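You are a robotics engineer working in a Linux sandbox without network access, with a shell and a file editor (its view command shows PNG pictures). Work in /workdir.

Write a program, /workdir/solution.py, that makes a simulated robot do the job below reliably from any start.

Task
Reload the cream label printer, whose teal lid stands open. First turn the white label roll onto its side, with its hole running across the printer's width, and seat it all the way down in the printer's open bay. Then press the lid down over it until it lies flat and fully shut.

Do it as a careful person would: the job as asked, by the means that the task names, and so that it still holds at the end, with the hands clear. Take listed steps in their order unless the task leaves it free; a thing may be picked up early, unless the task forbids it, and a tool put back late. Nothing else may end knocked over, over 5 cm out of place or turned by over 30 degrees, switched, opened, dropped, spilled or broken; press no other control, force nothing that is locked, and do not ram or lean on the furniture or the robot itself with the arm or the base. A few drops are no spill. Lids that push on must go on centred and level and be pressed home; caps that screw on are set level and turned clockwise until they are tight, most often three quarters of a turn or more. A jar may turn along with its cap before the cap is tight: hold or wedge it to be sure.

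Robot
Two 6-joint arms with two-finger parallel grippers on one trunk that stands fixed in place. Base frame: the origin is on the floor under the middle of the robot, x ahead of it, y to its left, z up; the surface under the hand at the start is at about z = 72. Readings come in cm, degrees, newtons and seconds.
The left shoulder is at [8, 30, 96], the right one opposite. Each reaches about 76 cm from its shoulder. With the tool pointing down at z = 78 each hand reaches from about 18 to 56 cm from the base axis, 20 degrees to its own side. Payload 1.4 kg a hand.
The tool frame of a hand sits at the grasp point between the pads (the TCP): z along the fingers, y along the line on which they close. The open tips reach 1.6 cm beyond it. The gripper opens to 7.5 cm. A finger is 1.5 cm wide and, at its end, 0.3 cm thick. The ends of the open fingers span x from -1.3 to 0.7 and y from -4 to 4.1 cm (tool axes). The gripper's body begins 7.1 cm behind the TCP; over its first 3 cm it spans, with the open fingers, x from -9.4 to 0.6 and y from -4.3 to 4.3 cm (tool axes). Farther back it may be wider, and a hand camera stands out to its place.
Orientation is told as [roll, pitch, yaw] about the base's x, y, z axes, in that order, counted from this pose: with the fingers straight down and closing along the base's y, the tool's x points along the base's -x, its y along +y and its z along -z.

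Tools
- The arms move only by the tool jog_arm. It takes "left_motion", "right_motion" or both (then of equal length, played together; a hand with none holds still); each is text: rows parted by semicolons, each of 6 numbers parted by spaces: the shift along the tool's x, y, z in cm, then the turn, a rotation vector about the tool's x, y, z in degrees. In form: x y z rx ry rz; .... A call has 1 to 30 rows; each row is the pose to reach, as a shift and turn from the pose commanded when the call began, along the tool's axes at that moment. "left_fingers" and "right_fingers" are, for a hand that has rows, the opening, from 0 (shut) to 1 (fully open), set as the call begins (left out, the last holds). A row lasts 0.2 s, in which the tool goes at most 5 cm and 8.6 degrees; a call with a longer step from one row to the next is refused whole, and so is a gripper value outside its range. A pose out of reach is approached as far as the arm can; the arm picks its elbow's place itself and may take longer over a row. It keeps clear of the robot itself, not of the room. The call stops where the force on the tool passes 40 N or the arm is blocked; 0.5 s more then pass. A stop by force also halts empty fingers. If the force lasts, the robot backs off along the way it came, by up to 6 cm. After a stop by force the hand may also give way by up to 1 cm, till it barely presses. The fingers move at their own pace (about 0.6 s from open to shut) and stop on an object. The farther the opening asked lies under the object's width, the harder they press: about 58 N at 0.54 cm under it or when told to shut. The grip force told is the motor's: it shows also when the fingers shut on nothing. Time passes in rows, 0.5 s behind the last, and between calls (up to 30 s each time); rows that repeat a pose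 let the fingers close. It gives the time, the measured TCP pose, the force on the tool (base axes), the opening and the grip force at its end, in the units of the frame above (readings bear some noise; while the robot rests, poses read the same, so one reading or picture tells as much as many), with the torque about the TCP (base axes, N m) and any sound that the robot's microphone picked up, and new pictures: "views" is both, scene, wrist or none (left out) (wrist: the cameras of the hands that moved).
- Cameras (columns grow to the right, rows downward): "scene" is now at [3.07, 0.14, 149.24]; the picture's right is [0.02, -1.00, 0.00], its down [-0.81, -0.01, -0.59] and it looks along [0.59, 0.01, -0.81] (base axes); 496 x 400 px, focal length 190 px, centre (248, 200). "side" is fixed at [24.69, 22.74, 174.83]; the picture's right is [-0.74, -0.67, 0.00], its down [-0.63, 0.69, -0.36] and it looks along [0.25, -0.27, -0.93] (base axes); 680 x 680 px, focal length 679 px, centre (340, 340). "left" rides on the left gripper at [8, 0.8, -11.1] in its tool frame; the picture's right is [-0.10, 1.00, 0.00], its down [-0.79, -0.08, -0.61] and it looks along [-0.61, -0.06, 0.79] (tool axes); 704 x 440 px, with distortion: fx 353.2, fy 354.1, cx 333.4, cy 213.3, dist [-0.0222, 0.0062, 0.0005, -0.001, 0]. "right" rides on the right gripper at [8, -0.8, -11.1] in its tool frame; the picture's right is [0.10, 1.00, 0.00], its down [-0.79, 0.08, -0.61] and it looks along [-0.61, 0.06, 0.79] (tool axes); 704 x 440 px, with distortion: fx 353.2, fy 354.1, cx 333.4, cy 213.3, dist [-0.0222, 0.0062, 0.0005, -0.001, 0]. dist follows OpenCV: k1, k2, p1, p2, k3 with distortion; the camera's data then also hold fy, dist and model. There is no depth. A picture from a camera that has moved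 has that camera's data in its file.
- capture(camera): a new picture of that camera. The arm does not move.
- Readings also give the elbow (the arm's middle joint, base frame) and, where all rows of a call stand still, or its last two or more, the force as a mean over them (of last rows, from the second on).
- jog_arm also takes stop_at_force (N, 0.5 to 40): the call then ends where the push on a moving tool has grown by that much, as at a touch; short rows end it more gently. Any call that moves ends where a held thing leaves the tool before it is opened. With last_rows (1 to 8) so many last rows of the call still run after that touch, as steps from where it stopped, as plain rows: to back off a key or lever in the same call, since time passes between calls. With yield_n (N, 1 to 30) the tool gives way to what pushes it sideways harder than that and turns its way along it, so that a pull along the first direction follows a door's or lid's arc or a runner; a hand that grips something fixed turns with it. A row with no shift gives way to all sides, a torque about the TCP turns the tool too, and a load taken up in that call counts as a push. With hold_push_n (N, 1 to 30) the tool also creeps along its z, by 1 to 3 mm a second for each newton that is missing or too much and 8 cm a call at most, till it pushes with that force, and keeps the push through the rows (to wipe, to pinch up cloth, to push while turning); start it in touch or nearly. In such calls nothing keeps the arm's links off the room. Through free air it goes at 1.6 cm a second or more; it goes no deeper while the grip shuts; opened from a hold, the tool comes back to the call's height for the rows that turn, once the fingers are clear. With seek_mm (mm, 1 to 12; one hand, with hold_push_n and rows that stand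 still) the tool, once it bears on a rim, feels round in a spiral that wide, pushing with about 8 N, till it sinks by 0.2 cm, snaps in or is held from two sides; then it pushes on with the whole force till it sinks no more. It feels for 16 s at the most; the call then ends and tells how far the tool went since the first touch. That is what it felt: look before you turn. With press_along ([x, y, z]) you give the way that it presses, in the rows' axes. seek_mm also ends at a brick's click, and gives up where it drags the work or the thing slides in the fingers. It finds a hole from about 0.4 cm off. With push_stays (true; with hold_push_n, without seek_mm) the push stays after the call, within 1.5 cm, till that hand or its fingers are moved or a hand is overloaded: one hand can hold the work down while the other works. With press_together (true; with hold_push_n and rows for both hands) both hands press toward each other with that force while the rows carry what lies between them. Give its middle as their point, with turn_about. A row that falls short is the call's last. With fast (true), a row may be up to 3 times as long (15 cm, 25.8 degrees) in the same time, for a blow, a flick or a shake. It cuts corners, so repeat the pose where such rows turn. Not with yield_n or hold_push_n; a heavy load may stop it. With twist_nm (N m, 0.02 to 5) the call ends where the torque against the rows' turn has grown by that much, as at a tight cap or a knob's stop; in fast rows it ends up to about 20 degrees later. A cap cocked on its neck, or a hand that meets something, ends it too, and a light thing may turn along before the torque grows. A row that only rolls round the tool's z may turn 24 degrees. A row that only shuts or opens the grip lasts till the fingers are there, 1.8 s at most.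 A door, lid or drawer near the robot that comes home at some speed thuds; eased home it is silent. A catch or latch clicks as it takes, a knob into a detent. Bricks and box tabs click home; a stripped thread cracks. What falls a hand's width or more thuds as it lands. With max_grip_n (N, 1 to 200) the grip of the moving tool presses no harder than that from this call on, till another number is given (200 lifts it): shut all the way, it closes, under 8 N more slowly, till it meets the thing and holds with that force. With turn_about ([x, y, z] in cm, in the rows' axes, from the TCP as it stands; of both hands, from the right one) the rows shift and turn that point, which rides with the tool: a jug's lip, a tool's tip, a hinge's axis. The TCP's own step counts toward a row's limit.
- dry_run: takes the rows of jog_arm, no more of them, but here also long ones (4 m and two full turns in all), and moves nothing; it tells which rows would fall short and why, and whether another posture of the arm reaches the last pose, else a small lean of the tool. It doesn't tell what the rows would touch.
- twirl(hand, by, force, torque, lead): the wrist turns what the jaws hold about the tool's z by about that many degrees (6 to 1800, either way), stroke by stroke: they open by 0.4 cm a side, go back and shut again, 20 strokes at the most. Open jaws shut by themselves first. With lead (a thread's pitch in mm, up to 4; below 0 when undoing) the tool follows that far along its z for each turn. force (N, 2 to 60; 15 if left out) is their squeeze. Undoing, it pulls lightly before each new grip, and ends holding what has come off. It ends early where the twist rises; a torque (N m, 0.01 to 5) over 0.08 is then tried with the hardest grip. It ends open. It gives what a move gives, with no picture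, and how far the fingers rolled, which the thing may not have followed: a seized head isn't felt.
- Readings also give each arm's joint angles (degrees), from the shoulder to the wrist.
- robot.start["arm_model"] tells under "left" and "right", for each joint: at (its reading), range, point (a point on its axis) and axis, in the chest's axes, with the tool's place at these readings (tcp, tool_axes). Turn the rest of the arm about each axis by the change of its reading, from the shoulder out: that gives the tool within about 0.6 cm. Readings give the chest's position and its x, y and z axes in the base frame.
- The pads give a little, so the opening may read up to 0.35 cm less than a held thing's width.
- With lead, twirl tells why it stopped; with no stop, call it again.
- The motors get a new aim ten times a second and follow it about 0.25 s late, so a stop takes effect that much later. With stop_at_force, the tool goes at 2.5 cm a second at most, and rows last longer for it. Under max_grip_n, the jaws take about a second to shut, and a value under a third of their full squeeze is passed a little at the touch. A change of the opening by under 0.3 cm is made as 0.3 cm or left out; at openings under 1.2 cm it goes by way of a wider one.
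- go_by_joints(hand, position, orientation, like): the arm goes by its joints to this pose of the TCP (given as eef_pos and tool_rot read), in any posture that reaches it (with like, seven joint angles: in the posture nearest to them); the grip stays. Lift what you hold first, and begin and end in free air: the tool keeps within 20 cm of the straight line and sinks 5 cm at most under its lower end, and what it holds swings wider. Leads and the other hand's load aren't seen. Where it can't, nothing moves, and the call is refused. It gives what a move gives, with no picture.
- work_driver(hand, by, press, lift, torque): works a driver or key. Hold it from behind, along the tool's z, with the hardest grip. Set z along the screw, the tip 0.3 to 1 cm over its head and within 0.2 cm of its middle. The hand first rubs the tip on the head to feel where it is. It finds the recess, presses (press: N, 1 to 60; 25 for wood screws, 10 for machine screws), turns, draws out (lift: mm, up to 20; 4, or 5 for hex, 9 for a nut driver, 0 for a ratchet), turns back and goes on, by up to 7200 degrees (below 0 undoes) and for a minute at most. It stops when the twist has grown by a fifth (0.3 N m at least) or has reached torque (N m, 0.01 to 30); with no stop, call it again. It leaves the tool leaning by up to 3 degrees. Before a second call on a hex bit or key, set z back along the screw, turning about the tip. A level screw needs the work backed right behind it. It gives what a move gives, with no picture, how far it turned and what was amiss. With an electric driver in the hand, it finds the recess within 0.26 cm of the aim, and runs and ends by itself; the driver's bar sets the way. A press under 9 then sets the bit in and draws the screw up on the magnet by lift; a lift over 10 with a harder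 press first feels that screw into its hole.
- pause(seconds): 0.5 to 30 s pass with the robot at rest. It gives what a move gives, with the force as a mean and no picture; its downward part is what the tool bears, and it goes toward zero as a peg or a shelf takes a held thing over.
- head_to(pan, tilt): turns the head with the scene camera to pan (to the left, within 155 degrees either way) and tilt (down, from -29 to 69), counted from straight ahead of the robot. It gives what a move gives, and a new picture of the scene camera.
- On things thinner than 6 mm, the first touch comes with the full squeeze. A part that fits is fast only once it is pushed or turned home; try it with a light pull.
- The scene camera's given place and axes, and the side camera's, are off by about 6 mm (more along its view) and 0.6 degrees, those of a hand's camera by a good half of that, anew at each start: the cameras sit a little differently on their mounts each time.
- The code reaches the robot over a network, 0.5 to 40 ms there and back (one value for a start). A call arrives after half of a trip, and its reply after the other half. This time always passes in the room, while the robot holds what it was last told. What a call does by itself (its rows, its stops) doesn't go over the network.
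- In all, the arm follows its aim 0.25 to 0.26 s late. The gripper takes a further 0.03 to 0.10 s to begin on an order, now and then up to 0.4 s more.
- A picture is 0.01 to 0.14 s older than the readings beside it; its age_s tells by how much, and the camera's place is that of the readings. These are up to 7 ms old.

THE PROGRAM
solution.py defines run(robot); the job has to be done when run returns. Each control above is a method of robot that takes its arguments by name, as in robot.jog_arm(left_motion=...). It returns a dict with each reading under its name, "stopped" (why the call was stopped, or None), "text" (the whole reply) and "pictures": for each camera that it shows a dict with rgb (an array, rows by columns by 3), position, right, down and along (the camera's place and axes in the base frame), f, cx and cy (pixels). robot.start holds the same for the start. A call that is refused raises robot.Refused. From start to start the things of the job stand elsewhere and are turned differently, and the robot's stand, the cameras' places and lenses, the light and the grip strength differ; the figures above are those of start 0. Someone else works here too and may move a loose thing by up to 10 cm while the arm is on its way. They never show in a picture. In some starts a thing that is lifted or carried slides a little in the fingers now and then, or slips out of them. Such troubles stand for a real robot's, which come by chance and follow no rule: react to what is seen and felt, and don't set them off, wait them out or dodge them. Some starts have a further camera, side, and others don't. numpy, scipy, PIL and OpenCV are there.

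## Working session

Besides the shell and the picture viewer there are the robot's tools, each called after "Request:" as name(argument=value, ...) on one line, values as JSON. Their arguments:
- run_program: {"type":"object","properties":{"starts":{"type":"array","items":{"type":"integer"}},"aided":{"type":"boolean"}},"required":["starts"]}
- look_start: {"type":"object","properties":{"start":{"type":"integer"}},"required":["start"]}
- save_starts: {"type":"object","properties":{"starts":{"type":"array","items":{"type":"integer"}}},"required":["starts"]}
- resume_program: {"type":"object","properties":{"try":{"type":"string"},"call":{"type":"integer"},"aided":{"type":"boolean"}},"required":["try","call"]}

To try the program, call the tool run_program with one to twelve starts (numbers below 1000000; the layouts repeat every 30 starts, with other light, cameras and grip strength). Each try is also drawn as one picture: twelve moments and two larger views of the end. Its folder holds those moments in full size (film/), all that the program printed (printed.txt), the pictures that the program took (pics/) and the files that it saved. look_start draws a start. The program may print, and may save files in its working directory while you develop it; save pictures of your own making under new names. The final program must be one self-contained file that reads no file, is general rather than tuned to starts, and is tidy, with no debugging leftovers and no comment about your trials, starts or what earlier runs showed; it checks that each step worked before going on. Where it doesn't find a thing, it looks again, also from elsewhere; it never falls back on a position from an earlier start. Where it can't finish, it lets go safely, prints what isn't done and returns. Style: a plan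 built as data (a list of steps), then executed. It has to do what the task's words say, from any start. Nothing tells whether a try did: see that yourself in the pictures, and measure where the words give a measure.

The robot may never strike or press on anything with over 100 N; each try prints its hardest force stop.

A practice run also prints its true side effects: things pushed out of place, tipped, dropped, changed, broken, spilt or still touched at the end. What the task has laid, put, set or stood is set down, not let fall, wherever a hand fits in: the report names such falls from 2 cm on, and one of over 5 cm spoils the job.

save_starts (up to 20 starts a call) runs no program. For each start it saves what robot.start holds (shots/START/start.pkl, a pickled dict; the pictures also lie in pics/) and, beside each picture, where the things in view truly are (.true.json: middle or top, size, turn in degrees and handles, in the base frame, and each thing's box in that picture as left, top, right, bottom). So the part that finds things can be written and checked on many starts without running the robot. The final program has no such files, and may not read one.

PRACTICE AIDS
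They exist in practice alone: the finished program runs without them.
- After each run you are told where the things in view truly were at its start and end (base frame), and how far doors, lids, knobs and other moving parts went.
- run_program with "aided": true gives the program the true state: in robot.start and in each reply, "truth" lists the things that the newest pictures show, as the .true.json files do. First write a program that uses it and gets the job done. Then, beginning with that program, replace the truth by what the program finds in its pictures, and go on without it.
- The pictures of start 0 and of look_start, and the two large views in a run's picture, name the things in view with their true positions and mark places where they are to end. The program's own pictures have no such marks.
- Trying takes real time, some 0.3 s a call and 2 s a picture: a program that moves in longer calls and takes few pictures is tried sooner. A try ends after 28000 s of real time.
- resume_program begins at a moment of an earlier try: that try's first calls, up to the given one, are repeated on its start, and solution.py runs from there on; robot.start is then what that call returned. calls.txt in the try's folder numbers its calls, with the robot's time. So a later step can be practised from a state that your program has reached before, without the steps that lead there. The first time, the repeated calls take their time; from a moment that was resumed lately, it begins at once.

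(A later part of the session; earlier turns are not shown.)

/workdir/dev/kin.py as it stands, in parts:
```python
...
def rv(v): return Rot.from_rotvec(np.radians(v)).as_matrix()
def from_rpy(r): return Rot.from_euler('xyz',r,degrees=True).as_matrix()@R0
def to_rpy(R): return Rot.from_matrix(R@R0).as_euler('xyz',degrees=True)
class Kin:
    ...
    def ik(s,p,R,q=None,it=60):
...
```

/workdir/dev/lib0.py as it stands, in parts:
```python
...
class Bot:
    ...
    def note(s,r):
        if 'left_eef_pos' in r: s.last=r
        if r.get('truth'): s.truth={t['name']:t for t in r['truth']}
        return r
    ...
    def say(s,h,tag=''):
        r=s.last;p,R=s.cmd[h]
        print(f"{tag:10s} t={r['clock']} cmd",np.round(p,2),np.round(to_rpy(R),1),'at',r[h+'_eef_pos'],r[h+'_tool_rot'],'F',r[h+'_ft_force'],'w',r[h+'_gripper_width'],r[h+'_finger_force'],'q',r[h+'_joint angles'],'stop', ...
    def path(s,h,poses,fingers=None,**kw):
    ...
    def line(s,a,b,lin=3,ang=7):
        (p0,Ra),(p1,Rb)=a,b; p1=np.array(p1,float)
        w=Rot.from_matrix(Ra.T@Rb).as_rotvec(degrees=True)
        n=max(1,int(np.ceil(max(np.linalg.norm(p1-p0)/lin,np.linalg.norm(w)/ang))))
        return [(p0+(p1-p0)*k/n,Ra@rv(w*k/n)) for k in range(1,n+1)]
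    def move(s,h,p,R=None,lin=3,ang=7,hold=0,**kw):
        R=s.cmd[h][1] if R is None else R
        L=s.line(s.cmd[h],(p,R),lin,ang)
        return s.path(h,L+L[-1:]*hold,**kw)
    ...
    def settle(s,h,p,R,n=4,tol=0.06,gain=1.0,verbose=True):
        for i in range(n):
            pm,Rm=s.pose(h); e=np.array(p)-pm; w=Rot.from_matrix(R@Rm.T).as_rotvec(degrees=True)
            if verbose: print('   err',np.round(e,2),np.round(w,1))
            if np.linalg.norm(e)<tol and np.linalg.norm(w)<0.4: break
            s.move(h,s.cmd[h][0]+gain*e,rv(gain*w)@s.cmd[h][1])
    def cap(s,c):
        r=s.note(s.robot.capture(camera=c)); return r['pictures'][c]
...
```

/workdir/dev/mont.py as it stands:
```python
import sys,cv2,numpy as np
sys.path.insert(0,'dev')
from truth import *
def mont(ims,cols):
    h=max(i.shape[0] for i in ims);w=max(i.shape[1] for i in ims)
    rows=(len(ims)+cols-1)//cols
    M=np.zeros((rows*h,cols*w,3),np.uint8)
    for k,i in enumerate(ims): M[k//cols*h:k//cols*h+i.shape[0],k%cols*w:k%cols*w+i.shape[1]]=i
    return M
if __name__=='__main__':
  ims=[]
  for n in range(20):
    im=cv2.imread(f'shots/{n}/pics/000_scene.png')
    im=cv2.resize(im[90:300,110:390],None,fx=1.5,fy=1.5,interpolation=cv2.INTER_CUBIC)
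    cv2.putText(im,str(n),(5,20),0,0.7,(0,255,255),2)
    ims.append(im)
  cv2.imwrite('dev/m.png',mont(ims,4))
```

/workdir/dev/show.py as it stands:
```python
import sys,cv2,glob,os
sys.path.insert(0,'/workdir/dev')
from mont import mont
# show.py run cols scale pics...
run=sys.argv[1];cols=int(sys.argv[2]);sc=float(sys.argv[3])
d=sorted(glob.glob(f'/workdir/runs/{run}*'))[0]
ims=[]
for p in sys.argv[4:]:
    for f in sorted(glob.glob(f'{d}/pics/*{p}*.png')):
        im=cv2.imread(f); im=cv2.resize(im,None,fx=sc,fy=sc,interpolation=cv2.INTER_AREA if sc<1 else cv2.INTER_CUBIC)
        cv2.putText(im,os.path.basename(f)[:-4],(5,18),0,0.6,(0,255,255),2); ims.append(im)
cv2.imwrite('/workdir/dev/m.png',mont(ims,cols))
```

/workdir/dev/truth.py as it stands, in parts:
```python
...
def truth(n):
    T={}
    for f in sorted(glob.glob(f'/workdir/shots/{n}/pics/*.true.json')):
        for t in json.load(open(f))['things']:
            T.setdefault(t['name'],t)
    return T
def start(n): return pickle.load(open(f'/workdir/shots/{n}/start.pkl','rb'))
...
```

View /workdir/dev/m.png

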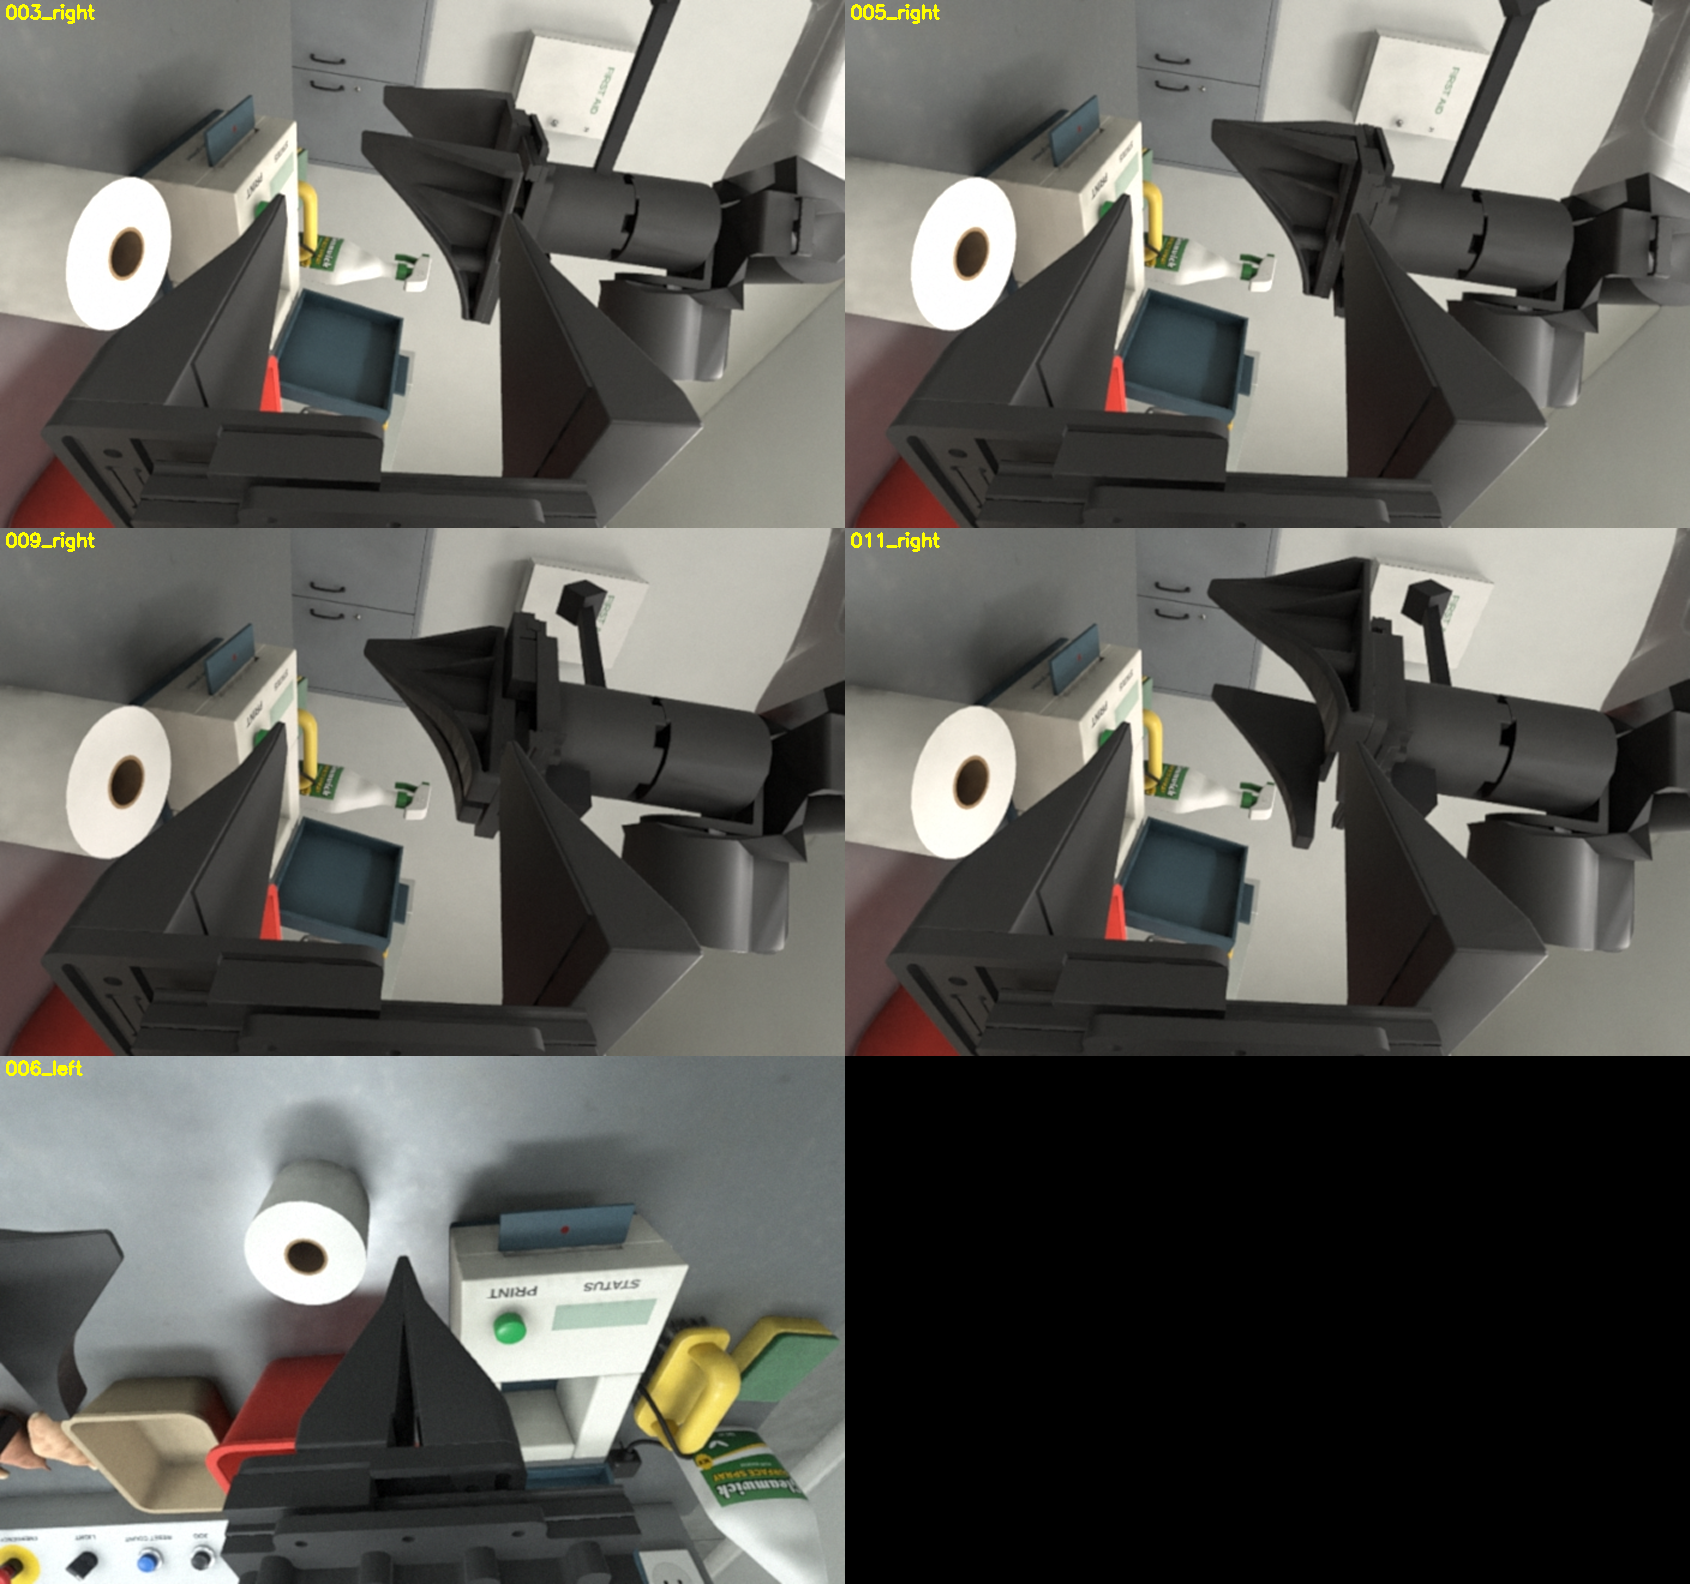

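```bash
cd /workdir; cat > dev/cam.py <<'E'
import json,cv2,numpy as np,glob
def load(path):
    d=json.load(open(path[:-4]+'.json'))
    for k in('position','right','down','along','dist'):
        if k in d: d[k]=np.array(d[k],float)
    d['rgb']=cv2.imread(path)[...,::-1].copy(); return d
def pic(run,name): return load(glob.glob(f'/workdir/runs/{run}*/pics/{name}*.png')[0])
def proj(c,P):
    Q=(np.asarray(P,float)-c['position'])@np.array([c['right'],c['down'],c['along']]).T
    x,y=Q[...,0]/Q[...,2],Q[...,1]/Q[...,2]
    if 'dist' in c:
        k1,k2,p1,p2,k3=c['dist'];r2=x*x+y*y;k=1+k1*r2+k2*r2*r2
        x,y=x*k+2*p1*x*y+p2*(r2+2*x*x),y*k+p1*(r2+2*y*y)+2*p2*x*y
    return np.stack([c['f']*x+c['cx'],c.get('fy',c['f'])*y+c['cy']],-1)
def rect(c,o,u,v,ur,vr,ppc=25):
    U,V=np.meshgrid(np.arange(ur[0],ur[1],1/ppc),np.arange(vr[0],vr[1],1/ppc))
    uv=proj(c,np.array(o)+U[...,None]*np.array(u)+V[...,None]*np.array(v)).astype(np.float32)
    return cv2.remap(c['rgb'],uv[...,0],uv[...,1],cv2.INTER_CUBIC)
E
cat > dev/a.py <<'E'
import sys; sys.path.insert(0,'dev')
from cam import *; from truth import *; from mont import mont
ims=[]
for n in (15,30,33,12):
    s=start(n);T=truth(n);c=s['pictures']['side'];p=np.array(T['label printer']['centre']);p[2]=80.5
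    im=rect(c,p,[0,-1,0],[-1,0,0],(-10,10),(-22,18),20)[...,::-1].copy()
    for y in(-7.5,-4,4,7.5): cv2.line(im,(int((y+10)*20),0),(int((y+10)*20),800),(0,0,255),1)
    for x in(-13,.5,10.5,13): cv2.line(im,(0,int((22-x)*20)),(400,int((22-x)*20)),(0,0,255),1)
    ims.append(im); print(c['position']-p)
cv2.imwrite('dev/m.png',mont(ims,4))
E
python3 dev/a.py
```

```text
[ 2.82 -0.49 99.53]
[-37.3   -1.36  93.7 ]
[ -5.84 -13.16  96.53]
[-36.97  -1.87  93.9 ]
```

View /workdir/dev/m.png

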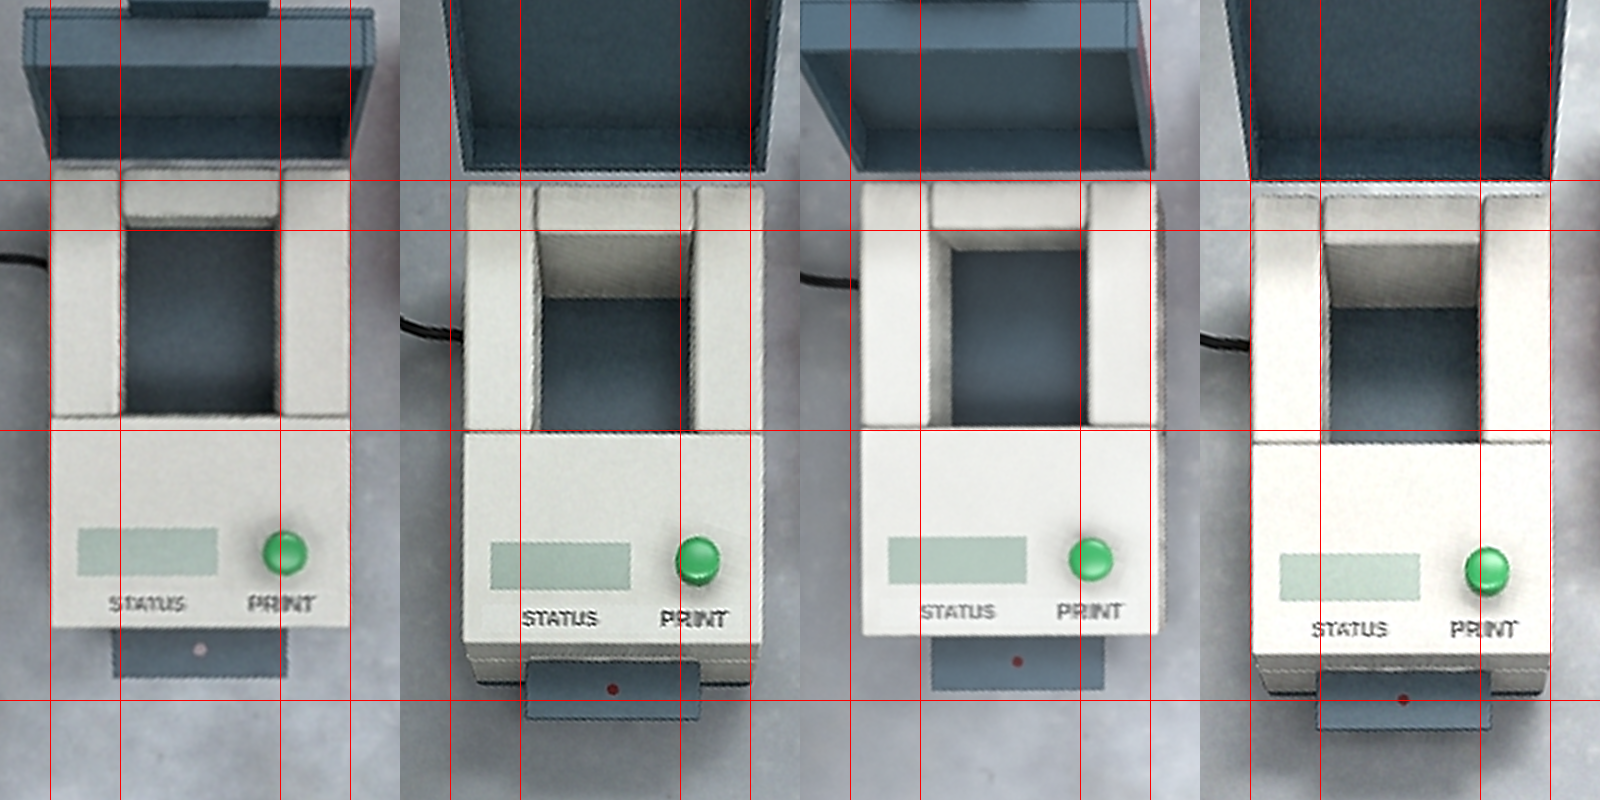

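```bash
cd /workdir; cat > dev/a.py <<'E'
import sys; sys.path.insert(0,'dev')
from kin import *; from truth import *
s=start(0); K=Kin(s,'left')
for roll6 in (0,60,90,-60,-90):
  for pitch in (-45,-55,-65,-75,-85):
    row=[]
    for z in (90,93,96,99):
        R=from_rpy([0,pitch,0])@rv([0,0,roll6]);q=None;best=0
        for r in np.arange(55,78,0.5):
            tip=np.array([6+r,30,z]); q,e=K.ik(tip-1.6*R[:,2],R,q)
            if e<0.05 and q[2]>10: best=r;qb=q
            else: break
        row.append(float(best))
    print(roll6,pitch,row,qb.round())
E
python3 dev/a.py
```

```text
0 -45 [66.0, 65.0, 64.0, 62.5] [-0. 58. 21. 55. 90. -0.]
0 -55 [70.5, 69.5, 68.5, 67.5] [-0. 64. 17. 44. 90. -0.]
0 -65 [74.0, 73.5, 72.5, 71.5] [-0. 63. 27. 25. 90. -0.]
0 -75 [77.0, 76.5, 76.0, 75.0] [-0. 68. 27. 10. 90. -0.]
0 -85 [77.5, 77.5, 77.5, 77.5] [-0. 72. 28. -5. 90. -0.]
60 -45 [68.0, 67.0, 66.0, 64.5] [  4.  58.  26.  51.  93. -57.]
60 -55 [72.0, 71.5, 70.5, 69.5] [  4.  68.  14.  43.  93. -58.]
60 -65 [75.0, 74.5, 74.0, 73.0] [  4.  66.  26.  23.  93. -58.]
60 -75 [77.5, 77.0, 77.0, 76.0] [  4.  70.  27.   8.  94. -59.]
60 -85 [77.5, 77.5, 77.5, 77.5] [  4.  72.  34. -11.  94. -60.]
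90 -45 [70.0, 69.0, 68.0, 67.0] [  5.  63.  19.  53.  93. -87.]
90 -55 [73.5, 73.0, 72.0, 71.0] [  4.  64.  26.  35.  94. -87.]
90 -65 [76.5, 76.0, 75.5, 74.5] [  4.  68.  26.  21.  94. -88.]
90 -75 [77.5, 77.5, 77.5, 77.0] [  4.  73.  27.   6.  94. -89.]
90 -85 [77.5, 77.5, 77.5, 77.5] [  4.  72.  39. -16.  94. -90.]
-60 -45 [68.0, 67.0, 66.0, 64.5] [-4. 58. 26. 51. 87. 57.]
-60 -55 [72.0, 71.5, 70.5, 69.5] [-4. 68. 14. 43. 87. 58.]
-60 -65 [75.0, 74.5, 74.0, 73.0] [-4. 66. 26. 23. 87. 58.]
-60 -75 [77.5, 77.0, 77.0, 76.0] [-4. 70. 27.  8. 86. 59.]
-60 -85 [77.5, 77.5, 77.5, 77.5] [ -4.  72.  34. -11.  86.  60.]
-90 -45 [70.0, 69.0, 68.0, 67.0] [-5. 63. 19. 53. 87. 87.]
-90 -55 [73.5, 73.0, 72.0, 71.0] [-4. 64. 26. 35. 86. 87.]
-90 -65 [76.5, 76.0, 75.5, 74.5] [-4. 68. 26. 21. 86. 88.]
-90 -75 [77.5, 77.5, 77.5, 77.0] [-4. 73. 27.  6. 86. 89.]
-90 -85 [77.5, 77.5, 77.5, 77.5] [ -4.  72.  39. -16.  86.  90.]
```

```bash
cd /workdir; cat > dev/e3.py <<'E'
def run(robot):
    b=Bot(robot); h='left'
    piv=np.array(b.truth['printer lid']['pivot']); pr=np.array(b.truth['label printer']['centre'])
    def lidpt(th,a,bb,y=0):
        t=np.radians(th); return piv+a*np.array([-np.cos(t),0,np.sin(t)])+bb*np.array([np.sin(t),0,np.cos(t)])+[0,y,0]
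    def lid():
        b.note(robot.capture(camera='scene')); print('    LID',b.truth['printer lid']['now'],b.truth['label printer']['centre'],b.truth['label printer']['yaw'])
    def tool(tip,p,yaw):
        R=from_rpy([0,-p,yaw]); return tip-R@np.array([0.6,0,1.6]),R
    b.move(h,[pr[0]-10,pr[1]+3,97],from_rpy([0,-15,-10]),fingers=0); b.cap(h)
    yaw=-15
    def at(th,p,s=2.5,pen=0.0):
        R=from_rpy([0,-p,yaw]); return tool(lidpt(th,15,3,5.2)+s*R[:,2]+pen*R[:,0],p,yaw)
    p,R=at(100,58,pen=-4)
    b.move(h,p+[-12,3,2],R); b.say(h,'pre'); b.cap(h)
    b.move(h,p,R); b.say(h,'over'); b.cap(h); b.cap('side')
    b.move(h,*at(100,58,pen=0.8),lin=1); b.say(h,'touch'); b.cap(h); lid()
    for th in (95,90,80,70,60,45,30,20,10,5,0):
        pp=np.interp(th,[0,60,90,100],[20,35,54,58])
        b.move(h,*at(th,pp,pen=np.interp(th,[60,90],[0,0.8])),lin=1,ang=3); b.say(h,'th%d'%th); lid()
        if th in(60,20): b.cap(h); b.cap('side')
    for k in range(5):
        b.move(h,b.cmd[h][0]-[0,0,1],lin=1); b.say(h,'press'); lid()
        if 'click' in b.last['text']: print(b.last['text'][:200], b.last.keys())
    b.move(h,b.cmd[h][0]+[0,0,10],lin=2); b.say(h,'up'); lid(); b.cap(h)
    b.move(h,[pr[0]-10,pr[1]+3,97],from_rpy([0,-15,-10])); b.cap(h); b.cap('side')
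E
cat dev/kin.py dev/lib0.py dev/e3.py > solution.py
```

```text
(no output)
```

Request:
run_program(starts=[3], aided=true)

```text
start 3: the program ran to its end; ended at 28 s after 52 calls; force stops 0; side effects: none; picture: runs/007_start3/film.png
truly, at the start (base frame, cm): label roll middle [42.9, -13.8, 75.6], turned 156.0 degrees; roll bay top [56.5, 7.0, 73.2], turned -90.0 degrees; printer lid middle [67.5, 7.0, 87.9], turned to 100.0 degrees (shut 0.0, open 100.0); sponge middle [59.0, 33.0, 73.6]; scrubbing brush middle [60.7, 23.0, 76.2], turned 0.0 degrees; print button middle [44.8, 2.8, 81.4], slid to -0.0 (shut 0.0, open 0.3); pulp punnet middle [65.0, -32.0, 75.2], turned -92.0 degrees; label printer middle [51.0, 7.0, 76.2], turned -90.0 degrees; label printer cord middle [64.2, 20.6, 76.9]; lot card middle [40.0, -55.0, 72.0], turned -90.0 degrees; stamp drawer middle [41.8, -37.0, 59.3], slid to 0.0 (shut 0.0, open 38.0); red cull tub middle [64.5, -13.0, 78.0], turned -90.0 degrees; sweet potato middle [65.0, -52.6, 74.3], turned 2.0 degrees; label drawer middle [41.8, 9.5, 59.3], slid to 0.0 (shut 0.0, open 38.0); spray bottle middle [75.0, 34.0, 85.5], turned -90.0 degrees; spray bottle trigger middle [75.0, 37.7, 94.5], turned to -0.0 degrees (shut 0.0, open 20.0)
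truly, at the end (base frame, cm): label roll middle [42.9, -13.8, 75.6], turned 156.0 degrees; roll bay top [56.5, 7.0, 73.2], turned -90.0 degrees; printer lid middle [67.5, 7.0, 87.9], turned to 100.0 degrees (shut 0.0, open 100.0); print button middle [44.8, 2.8, 81.4], slid to -0.0 (shut 0.0, open 0.3); label printer middle [51.0, 7.0, 76.2], turned -90.0 degrees; pulp punnet middle [65.0, -32.0, 75.2], turned -92.0 degrees; lot card middle [40.0, -55.0, 72.0], turned -90.0 degrees; stamp drawer middle [41.8, -37.0, 59.3], slid to 0.0 (shut 0.0, open 38.0); scrubbing brush middle [60.7, 23.0, 76.2], turned 0.0 degrees; red cull tub middle [64.5, -13.0, 78.0], turned -90.0 degrees; sweet potato middle [65.0, -46.1, 74.2], turned 6.0 degrees; label printer cord middle [64.2, 20.6, 76.9]; sweet potato middle [65.0, -52.6, 74.3], turned 2.0 degrees; label drawer middle [41.8, 9.5, 59.3], slid to 0.0 (shut 0.0, open 38.0); sponge middle [59.0, 33.0, 73.6]; sweet potato middle [65.0, -58.9, 74.3], turned -2.0 degrees
truly, parts that move: printer lid turns from 0 (shut) to 100 (open) degrees: 100 at the start, 100 to 100 on the way, 100 at the end; print button slides from 0 (shut) to 3 (open) mm: -0 at the start, -0 to -0 on the way, -0 at the end; stamp drawer slides from 0 (shut) to 380 (open) mm: 0 at the start, 0 to 0 on the way, 0 at the end; label drawer slides from 0 (shut) to 380 (open) mm: 0 at the start, 0 to 0 on the way, 0 at the end; spray bottle trigger turns from 0 (shut) to 20 (open) degrees: -0 at the start, -0 to -0 on the way, -0 at the end
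2] -90.0
th30       t=16.4 cmd [53.63 11.95 90.18] [  0.  -27.5 -15. ] at [52.39, 12.39, 89.7] [0.0, -26.7, -15.2] F [7.2, -1.7, 0.0] w 0.0 45.5 q [21.2, 37.0, 0.0, 75.8, 40.7, 92.7, 5.4] stop None 
    LID 100.0 [51.0, 7.0, 76.2] -90.0
th20       t=17.6 cmd [52.02 11.96 87.99] [  0. -25. -15.] at [50.76, 12.44, 87.9] [0.1, -24.7, -15.2] F [4.7, -1.3, 1.0] w 0.0 44.9 q [21.9, 36.0, 0.0, 81.0, 38.5, 92.9, 6.1] stop None 
    LID 100.0 [51.0, 7.0, 76.2] -90.0
th10       t=18.9 cmd [50.82 11.97 85.56] [  0.  -22.5 -15. ] at [49.63, 12.46, 86.21] [0.1, -23.2, -15.0] F [1.3, 0.3, 1.8] w 0.0 45.2 q [22.3, 36.0, 0.0, 84.7, 36.4, 93.0, 6.7] stop None 
    LID 100.0 [51.0, 7.0, 76.2] -90.0
th5        t=19.9 cmd [50.37 11.97 84.27] [ -0.  -21.2 -15. ] at [49.26, 12.54, 85.11] [0.2, -22.0, -15.1] F [0.5, 0.4, 1.9] w 0.0 45.2 q [22.4, 37.0, 0.0, 85.4, 35.8, 93.0, 6.8] stop None 
    LID 100.0 [51.0, 7.0, 76.2] -90.0
th0        t=20.9 cmd [50.04 11.97 82.96] [  0. -20. -15.] at [48.85, 12.53, 83.56] [0.4, -20.3, -15.1] F [2.2, -0.9, 0.6] w 0.0 45.3 q [22.6, 38.7, 0.0, 85.8, 35.3, 93.0, 7.0] stop None 
    LID 100.0 [51.0, 7.0, 76.2] -90.0
press      t=21.6 cmd [50.04 11.97 81.96] [  0. -20. -15.] at [48.92, 12.44, 82.75] [0.4, -20.5, -15.1] F [-0.6, 0.6, 2.1] w 0.0 45.0 q [22.6, 39.5, 0.0, 86.6, 33.7, 93.0, 7.0] stop None 
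    LID 100.0 [51.0, 7.0, 76.2] -90.0
press      t=22.4 cmd [50.04 11.97 80.96] [  0. -20. -15.] at [48.97, 12.47, 81.82] [0.4, -20.4, -15.1] F [0.2, -0.1, 1.3] w 0.0 44.9 q [22.6, 40.5, 0.0, 87.1, 32.2, 93.0, 7.0] stop None 
    LID 100.0 [51.0, 7.0, 76.2] -90.0
press      t=23.2 cmd [50.04 11.97 79.96] [  0. -20. -15.] at [48.96, 12.5, 81.61] [0.4, -20.5, -15.1] F [0.7, 0.0, 6.7] w 0.0 45.0 q [22.6, 40.6, 0.0, 87.6, 31.6, 93.0, 7.0] stop None 
    LID 100.0 [51.0, 7.0, 76.2] -90.0
press      t=24.0 cmd [50.04 11.97 78.96] [  0. -20. -15.] at [48.95, 12.45, 81.58] [0.4, -20.5, -15.1] F [-1.3, 0.6, 10.5] w 0.0 44.9 q [22.7, 40.6, 0.0, 87.6, 31.5, 93.1, 7.0] stop None 
    LID 100.0 [51.0, 7.0, 76.2] -90.0
press      t=24.8 cmd [50.04 11.97 77.96] [  0. -20. -15.] at [48.97, 12.47, 81.54] [0.4, -20.6, -15.1] F [-2.1, 1.2, 13.9] w 0.0 45.6 q [22.6, 40.6, 0.0, 87.6, 31.4, 93.1, 7.0] stop None 
    LID 100.0 [51.0, 7.0, 76.2] -90.0
up         t=26.4 cmd [50.04 11.97 87.96] [  0. -20. -15.] at [48.54, 12.52, 87.25] [0.5, -19.3, -15.0] F [2.1, 0.0, -1.9] w 0.0 45.1 q [22.7, 36.5, 0.0, 80.6, 43.8, 93.0, 7.3] stop None 
    LID 100.0 [51.0, 7.0, 76.2] -90.0
```

```bash
cd /workdir; cut -c1-260 runs/007*/printed.txt | head -32; python3 dev/show.py 007 3 0.8 '0[0-9][1-9]_left' '0[1-9]0_left'
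```

```text
pre        t=4.2 cmd [ 60.85  14.37 100.28] [ -0. -58. -15.] at [60.84, 14.38, 100.91] [0.2, -58.5, -15.1] F [-5.7, 1.6, -0.7] w 0.0 45.2 q [16.2, 26.3, 0.0, 82.9, 12.2, 91.1, 0.5] stop None 
over       t=5.8 cmd [72.85 11.37 98.28] [ -0. -58. -15.] at [71.49, 11.62, 97.53] [0.1, -57.0, -14.7] F [3.3, -1.2, 0.2] w 0.0 45.1 q [15.9, 67.8, 0.0, 16.7, 38.5, 91.0, 0.6] stop None 
touch      t=7.4 cmd [70.39 12.03 94.2 ] [ -0. -58. -15.] at [69.37, 12.3, 95.14] [0.0, -59.6, -14.7] F [0.2, -0.6, -0.5] w 0.0 45.7 q [15.8, 49.7, 0.0, 58.5, 12.1, 91.0, 0.6] stop None 
    LID 100.0 [51.0, 7.0, 76.2] -90.0
th95       t=8.4 cmd [69.11 12.04 94.61] [ -0. -56. -15.] at [68.49, 12.33, 94.95] [0.0, -57.7, -14.8] F [0.5, 0.6, -1.8] w 0.0 45.7 q [16.0, 48.6, 0.0, 59.6, 14.1, 91.0, 0.7] stop None 
    LID 100.0 [51.0, 7.0, 76.2] -90.0
th90       t=9.4 cmd [67.79 12.04 94.91] [ -0. -54. -15.] at [67.06, 12.41, 95.22] [0.0, -55.4, -14.9] F [-2.3, 1.1, -0.8] w 0.0 45.5 q [16.3, 46.3, 0.0, 61.4, 16.9, 91.1, 0.8] stop None 
    LID 100.0 [51.0, 7.0, 76.2] -90.0
th80       t=10.6 cmd [65.24 12.02 95.34] [  0.  -47.7 -15. ] at [63.91, 12.43, 94.16] [0.3, -46.9, -15.6] F [10.3, -2.5, -0.1] w 0.0 45.8 q [17.2, 45.3, 0.0, 60.2, 27.6, 91.5, 1.1] stop None 
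    LID 100.0 [51.0, 7.0, 76.2] -90.0
th70       t=11.8 cmd [62.7  11.98 95.27] [ -0.  -41.3 -15. ] at [61.47, 12.5, 94.36] [0.3, -40.7, -15.3] F [3.5, -0.8, -1.1] w 0.0 45.7 q [17.9, 44.8, 0.0, 57.3, 37.2, 92.0, 2.0] stop None 
    LID 100.0 [51.0, 7.0, 76.2] -90.0
th60       t=13.1 cmd [60.27 11.94 94.7 ] [ -0. -35. -15.] at [58.9, 12.35, 94.34] [0.1, -34.5, -15.1] F [-10.1, 3.9, -4.0] w 0.0 45.4 q [18.9, 45.0, 0.0, 54.3, 46.3, 92.3, 3.1] stop None 
    LID 100.0 [51.0, 7.0, 76.2] -90.0
th45       t=14.8 cmd [56.66 11.95 92.87] [ -0.  -31.3 -15. ] at [55.52, 12.34, 92.54] [0.0, -30.8, -15.2] F [7.2, -2.7, 2.0] w 0.0 45.5 q [20.1, 39.8, 0.0, 65.9, 43.6, 92.5, 4.2] stop None 
    LID 100.0 [51.0, 7.0, 76.2] -90.0
th30       t=16.4 cmd [53.63 11.95 90.18] [  0.  -27.5 -15. ] at [52.39, 12.39, 89.7] [0.0, -26.7, -15.2] F [7.2, -1.7, 0.0] w 0.0 45.5 q [21.2, 37.0, 0.0, 75.8, 40.7, 92.7, 5.4] stop None 
    LID 100.0 [51.0, 7.0, 76.2] -90.0
th20       t=17.6 cmd [52.02 11.96 87.99] [  0. -25. -15.] at [50.76, 12.44, 87.9] [0.1, -24.7, -15.2] F [4.7, -1.3, 1.0] w 0.0 44.9 q [21.9, 36.0, 0.0, 81.0, 38.5, 92.9, 6.1] stop None 
    LID 100.0 [51.0, 7.0, 76.2] -90.0
th10       t=18.9 cmd [50.82 11.97 85.56] [  0.  -22.5 -15. ] at [49.63, 12.46, 86.21] [0.1, -23.2, -15.0] F [1.3, 0.3, 1.8] w 0.0 45.2 q [22.3, 36.0, 0.0, 84.7, 36.4, 93.0, 6.7] stop None 
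    LID 100.0 [51.0, 7.0, 76.2] -90.0
th5        t=19.9 cmd [50.37 11.97 84.27] [ -0.  -21.2 -15. ] at [49.26, 12.54, 85.11] [0.2, -22.0, -15.1] F [0.5, 0.4, 1.9] w 0.0 45.2 q [22.4, 37.0, 0.0, 85.4, 35.8, 93.0, 6.8] stop None 
    LID 100.0 [51.0, 7.0, 76.2] -90.0
th0        t=20.9 cmd [50.04 11.97 82.96] [  0. -20. -15.] at [48.85, 12.53, 83.56] [0.4, -20.3, -15.1] F [2.2, -0.9, 0.6] w 0.0 45.3 q [22.6, 38.7, 0.0, 85.8, 35.3, 93.0, 7.0] stop None 
    LID 100.0 [51.0, 7.0, 76.2] -90.0
press      t=21.6 cmd [50.04 11.97 81.96] [  0. -20. -15.] at [48.92, 12.44, 82.75] [0.4, -20.5, -15.1] F [-0.6, 0.6, 2.1] w 0.0 45.0 q [22.6, 39.5, 0.0, 86.6, 33.7, 93.0, 7.0] stop None 
    LID 100.0 [51.0, 7.0, 76.2] -90.0
press      t=22.4 cmd [50.04 11.97 80.96] [  0. -20. -15.] at [48.97, 12.47, 81.82] [0.4, -20.4, -15.1] F [0.2, -0.1, 1.3] w 0.0 44.9 q [22.6, 40.5, 0.0, 87.1, 32.2, 93.0, 7.0] stop None 
    LID 100.0 [51.0, 7.0, 76.2] -90.0
press      t=23.2 cmd [50.04 11.97 79.96] [  0. -20. -15.] at [48.96, 12.5, 81.61] [0.4, -20.5, -15.1] F [0.7, 0.0, 6.7] w 0.0 45.0 q [22.6, 40.6, 0.0, 87.6, 31.6, 93.0, 7.0] stop None 
    LID 100.0 [51.0, 7.0, 76.2] -90.0
```

View /workdir/dev/m.png

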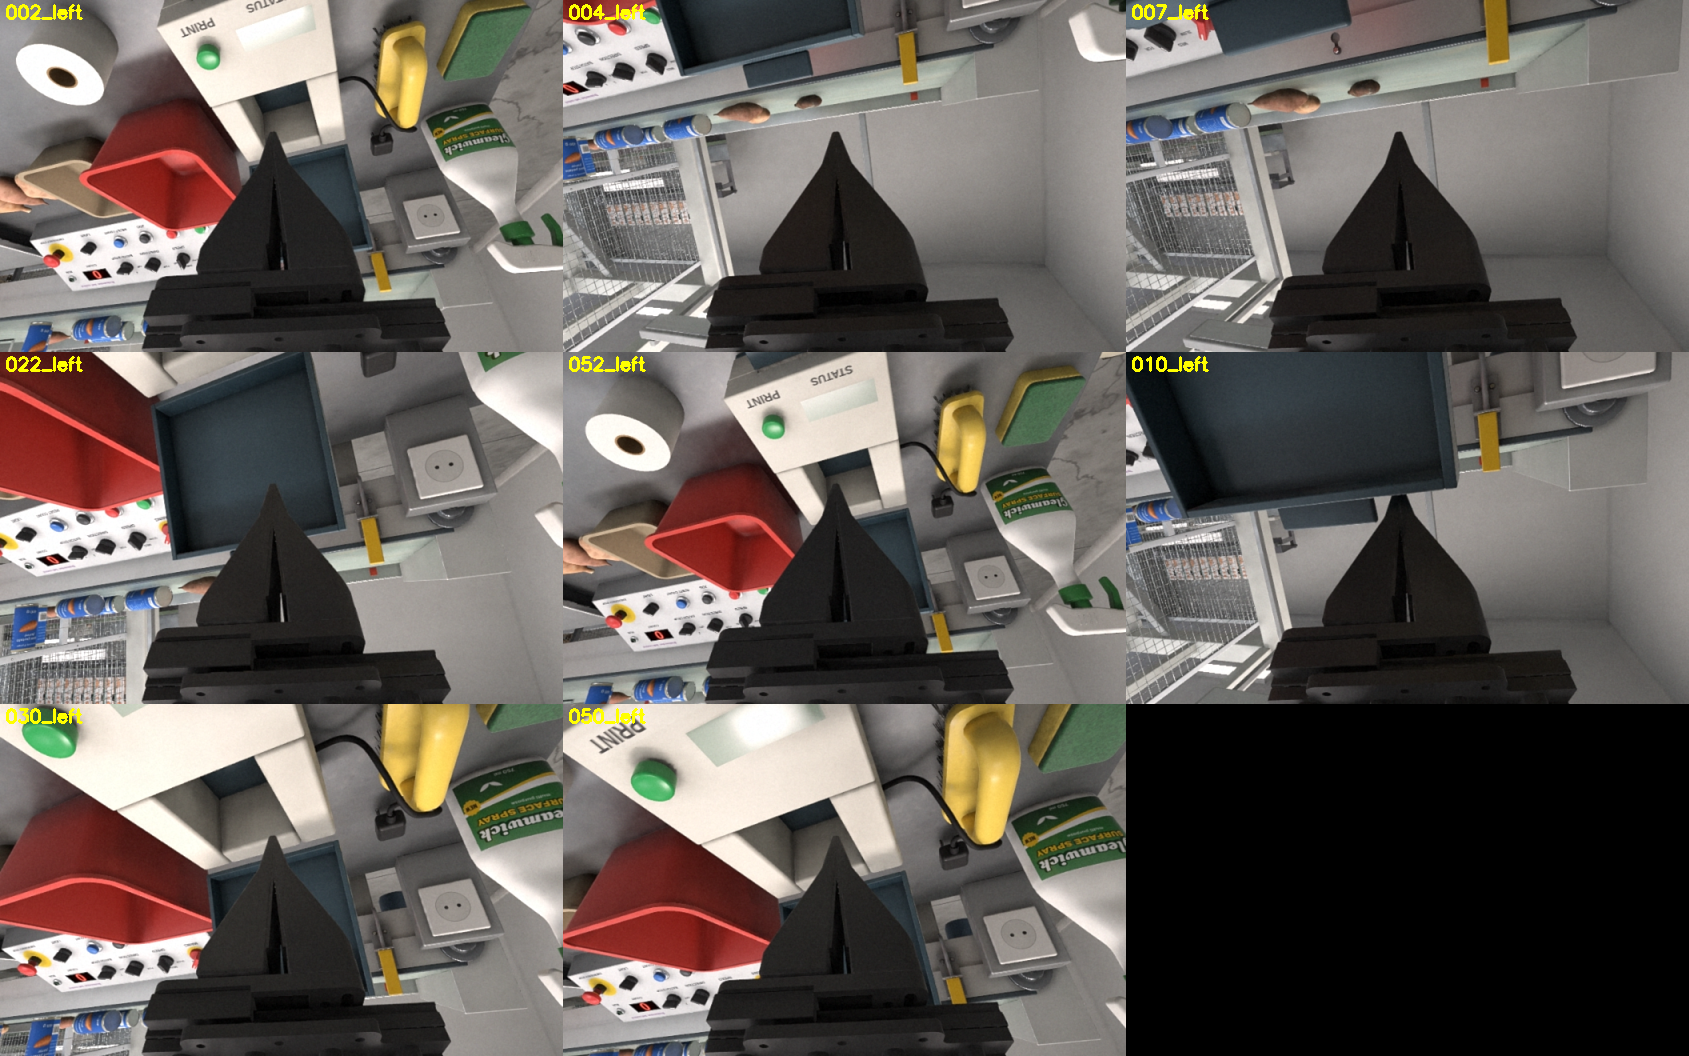

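```bash
cd /workdir; python3 - <<'E'
s=open('dev/e3.py').read()
s=s.replace("p,R=at(100,58,pen=-4)","p,R=at(100,70,s=2.5,pen=-3.5)")
s=s.replace("b.move(h,*at(100,58,pen=0.8),lin=1); b.say(h,'touch')","b.move(h,*at(100,57,pen=0),lin=1); b.settle(h,*at(100,57,pen=0),n=1); b.say(h,'touch')")
s=s.replace("[20,35,54,58]","[20,35,52,57]").replace("[60,90],[0,0.8]","[60,90],[0,1.2]")
s=s.replace("b.cap(h)\n    b.move(h,p,R)","\n    b.move(h,p,R)")
open('dev/e3.py','w').write(s)
s=open('dev/lib0.py').read()
s=s.replace("""print(f"{tag:10s} t={r['clock']} cmd",np.round(p,2),np.round(to_rpy(R),1),'at',r[h+'_eef_pos'],r[h+'_tool_rot'],'F',r[h+'_ft_force'],'w',r[h+'_gripper_width'],r[h+'_finger_force'],'q',r[h+'_joint angles'],'stop',r['stopped'], r.get('sound',''))""",
"""print(f"{tag:6s} cmd",np.round(p,1),'at',r[h+'_eef_pos'],r[h+'_tool_rot'],'F',r[h+'_ft_force'],'w',r[h+'_gripper_width'],r['stopped'] or '',{k:v for k,v in r.items() if k not in s.robot.start and 'mean' not in k and 'allow' not in k})""")
open('dev/lib0.py','w').write(s)
E
cat dev/kin.py dev/lib0.py dev/e3.py > solution.py
```

```text
(no output)
```

Request:
run_program(starts=[3], aided=true)

```text
start 3: the program ran to its end; ended at 29 s after 52 calls; force stops 0; side effects: none; picture: runs/008_start3/film.png
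truly, at the start (base frame, cm): label roll middle [42.9, -13.8, 75.6], turned 156.0 degrees; roll bay top [56.5, 7.0, 73.2], turned -90.0 degrees; printer lid middle [67.5, 7.0, 87.9], turned to 100.0 degrees (shut 0.0, open 100.0); sponge middle [59.0, 33.0, 73.6]; scrubbing brush middle [60.7, 23.0, 76.2], turned 0.0 degrees; print button middle [44.8, 2.8, 81.4], slid to -0.0 (shut 0.0, open 0.3); pulp punnet middle [65.0, -32.0, 75.2], turned -92.0 degrees; label printer middle [51.0, 7.0, 76.2], turned -90.0 degrees; label printer cord middle [64.2, 20.6, 76.9]; lot card middle [40.0, -55.0, 72.0], turned -90.0 degrees; stamp drawer middle [41.8, -37.0, 59.3], slid to 0.0 (shut 0.0, open 38.0); red cull tub middle [64.5, -13.0, 78.0], turned -90.0 degrees; sweet potato middle [65.0, -52.6, 74.3], turned 2.0 degrees; label drawer middle [41.8, 9.5, 59.3], slid to 0.0 (shut 0.0, open 38.0); spray bottle middle [75.0, 34.0, 85.5], turned -90.0 degrees; spray bottle trigger middle [75.0, 37.7, 94.5], turned to -0.0 degrees (shut 0.0, open 20.0)
truly, at the end (base frame, cm): label roll middle [42.9, -13.8, 75.6], turned 156.0 degrees; printer lid middle [56.5, 7.0, 82.6], turned to -0.0 degrees (shut 0.0, open 100.0); print button middle [44.8, 2.8, 81.4], slid to -0.0 (shut 0.0, open 0.3); label printer middle [51.0, 7.0, 76.2], turned -90.0 degrees; pulp punnet middle [65.0, -32.0, 75.2], turned -92.0 degrees; lot card middle [40.0, -55.0, 72.0], turned -90.0 degrees; stamp drawer middle [41.8, -37.0, 59.3], slid to 0.0 (shut 0.0, open 38.0); scrubbing brush middle [60.7, 23.0, 76.2], turned 0.0 degrees; label printer cord middle [64.2, 20.6, 76.9]; red cull tub middle [64.5, -13.0, 78.0], turned -90.0 degrees; sweet potato middle [65.0, -46.1, 74.2], turned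 6.0 degrees; sweet potato middle [65.0, -52.6, 74.3], turned 2.0 degrees; label drawer middle [41.8, 9.5, 59.3], slid to 0.0 (shut 0.0, open 38.0); sponge middle [59.0, 33.0, 73.6]; sweet potato middle [65.0, -58.9, 74.3], turned -2.0 degrees; label printer plug middle [75.0, 21.0, 74.1], turned -90.0 degrees
truly, parts that move: printer lid turns from 0 (shut) to 100 (open) degrees: 100 at the start, -0 to 100 on the way, -0 at the end; print button slides from 0 (shut) to 3 (open) mm: -0 at the start, -0 to -0 on the way, -0 at the end; stamp drawer slides from 0 (shut) to 380 (open) mm: 0 at the start, 0 to 0 on the way, 0 at the end; label drawer slides from 0 (shut) to 380 (open) mm: 0 at the start, 0 to 0 on the way, 0 at the end; spray bottle trigger turns from 0 (shut) to 20 (open) degrees: -0 at the start, -0 to -0 on the way, -0 at the end
md [70.7 12.  94.2] at [70.73, 11.87, 95.07] [-0.2, -57.0, -15.0] F [-5.4, 2.1, -0.8] w 0.0  {}
    LID 100.0 [51.0, 7.0, 76.2] -90.0
th95   cmd [68.9 12.1 94.3] at [69.53, 11.86, 94.53] [-0.7, -56.3, -14.7] F [11.1, -3.4, 1.8] w 0.0  {}
    LID 97.4 [51.0, 7.0, 76.2] -90.0
th90   cmd [67.5 12.1 94.6] at [68.33, 11.84, 94.88] [-0.5, -54.2, -14.9] F [9.7, -2.4, 1.5] w 0.0  {}
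    LID 92.8 [51.0, 7.0, 76.2] -90.0
th80   cmd [65.  12.1 95.1] at [65.76, 11.82, 95.28] [-0.1, -48.3, -15.2] F [1.4, -0.2, -1.0] w 0.0  {}
    LID 82.9 [51.0, 7.0, 76.2] -90.0
th70   cmd [62.6 12.  95.2] at [63.1, 11.89, 95.29] [0.0, -41.8, -15.1] F [2.8, -0.3, 0.9] w 0.0  {}
    LID 72.8 [51.0, 7.0, 76.2] -90.0
th60   cmd [60.3 11.9 94.7] at [60.32, 11.96, 94.41] [0.0, -35.0, -15.1] F [-4.1, 1.5, -1.8] w 0.0  {}
    LID 60.9 [51.0, 7.0, 76.2] -90.0
th45   cmd [56.7 11.9 92.9] at [56.73, 12.06, 92.06] [-0.1, -30.5, -15.2] F [7.3, -1.5, 0.4] w 0.0  {'heard': 'click'}
    LID -0.0 [51.0, 7.0, 76.2] -90.0
th30   cmd [53.6 12.  90.2] at [53.46, 12.09, 89.48] [-0.2, -26.6, -14.9] F [-4.5, 2.1, -0.8] w 0.0  {}
    LID -0.0 [51.0, 7.0, 76.2] -90.0
th20   cmd [52. 12. 88.] at [51.96, 12.23, 87.45] [0.0, -24.2, -15.1] F [6.4, -2.2, 0.0] w 0.0  {}
    LID -0.0 [51.0, 7.0, 76.2] -90.0
th10   cmd [50.8 12.  85.6] at [51.13, 11.97, 86.21] [-0.2, -23.2, -15.0] F [0.3, 0.3, 3.0] w 0.0  {}
    LID -0.0 [51.0, 7.0, 76.2] -90.0
th5    cmd [50.4 12.  84.3] at [50.56, 12.09, 84.83] [0.0, -21.9, -15.1] F [-3.4, 1.7, 0.8] w 0.0  {}
    LID -0.0 [51.0, 7.0, 76.2] -90.0
th0    cmd [50. 12. 83.] at [50.39, 12.05, 84.39] [0.0, -21.5, -15.2] F [1.5, 0.1, 5.4] w 0.0  {}
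    LID -0.0 [51.0, 7.0, 76.2] -90.0
press  cmd [50. 12. 82.] at [50.41, 12.06, 84.34] [0.0, -21.5, -15.2] F [-1.0, 0.8, 9.3] w 0.0  {}
    LID -0.0 [51.0, 7.0, 76.2] -90.0
press  cmd [50. 12. 81.] at [50.42, 12.08, 84.32] [0.1, -21.7, -15.2] F [0.1, 0.3, 14.0] w 0.0  {}
    LID -0.0 [51.0, 7.0, 76.2] -90.0
press  cmd [50. 12. 80.] at [50.44, 12.08, 84.29] [0.3, -21.8, -15.2] F [-2.7, 0.9, 16.9] w 0.0  {}
    LID -0.0 [51.0, 7.0, 76.2] -90.0
press  cmd [50. 12. 79.] at [50.46, 12.14, 84.26] [0.3, -22.0, -15.2] F [-4.9, 1.2, 20.9] w 0.0  {}
    LID -0.0 [51.0, 7.0, 76.2] -90.0
press  cmd [50. 12. 78.] at [50.48, 12.17, 84.22] [0.3, -22.4, -15.2] F [-6.1, 2.2, 23.6] w 0.0  {}
    LID -0.0 [51.0, 7.0, 76.2] -90.0
up     cmd [50. 12. 88.] at [50.04, 12.23, 87.04] [0.5, -19.2, -15.3] F [-3.2, 1.4, -2.9] w 0.0  {}
    LID -0.0 [51.0, 7.0, 76.2] -90.0
```

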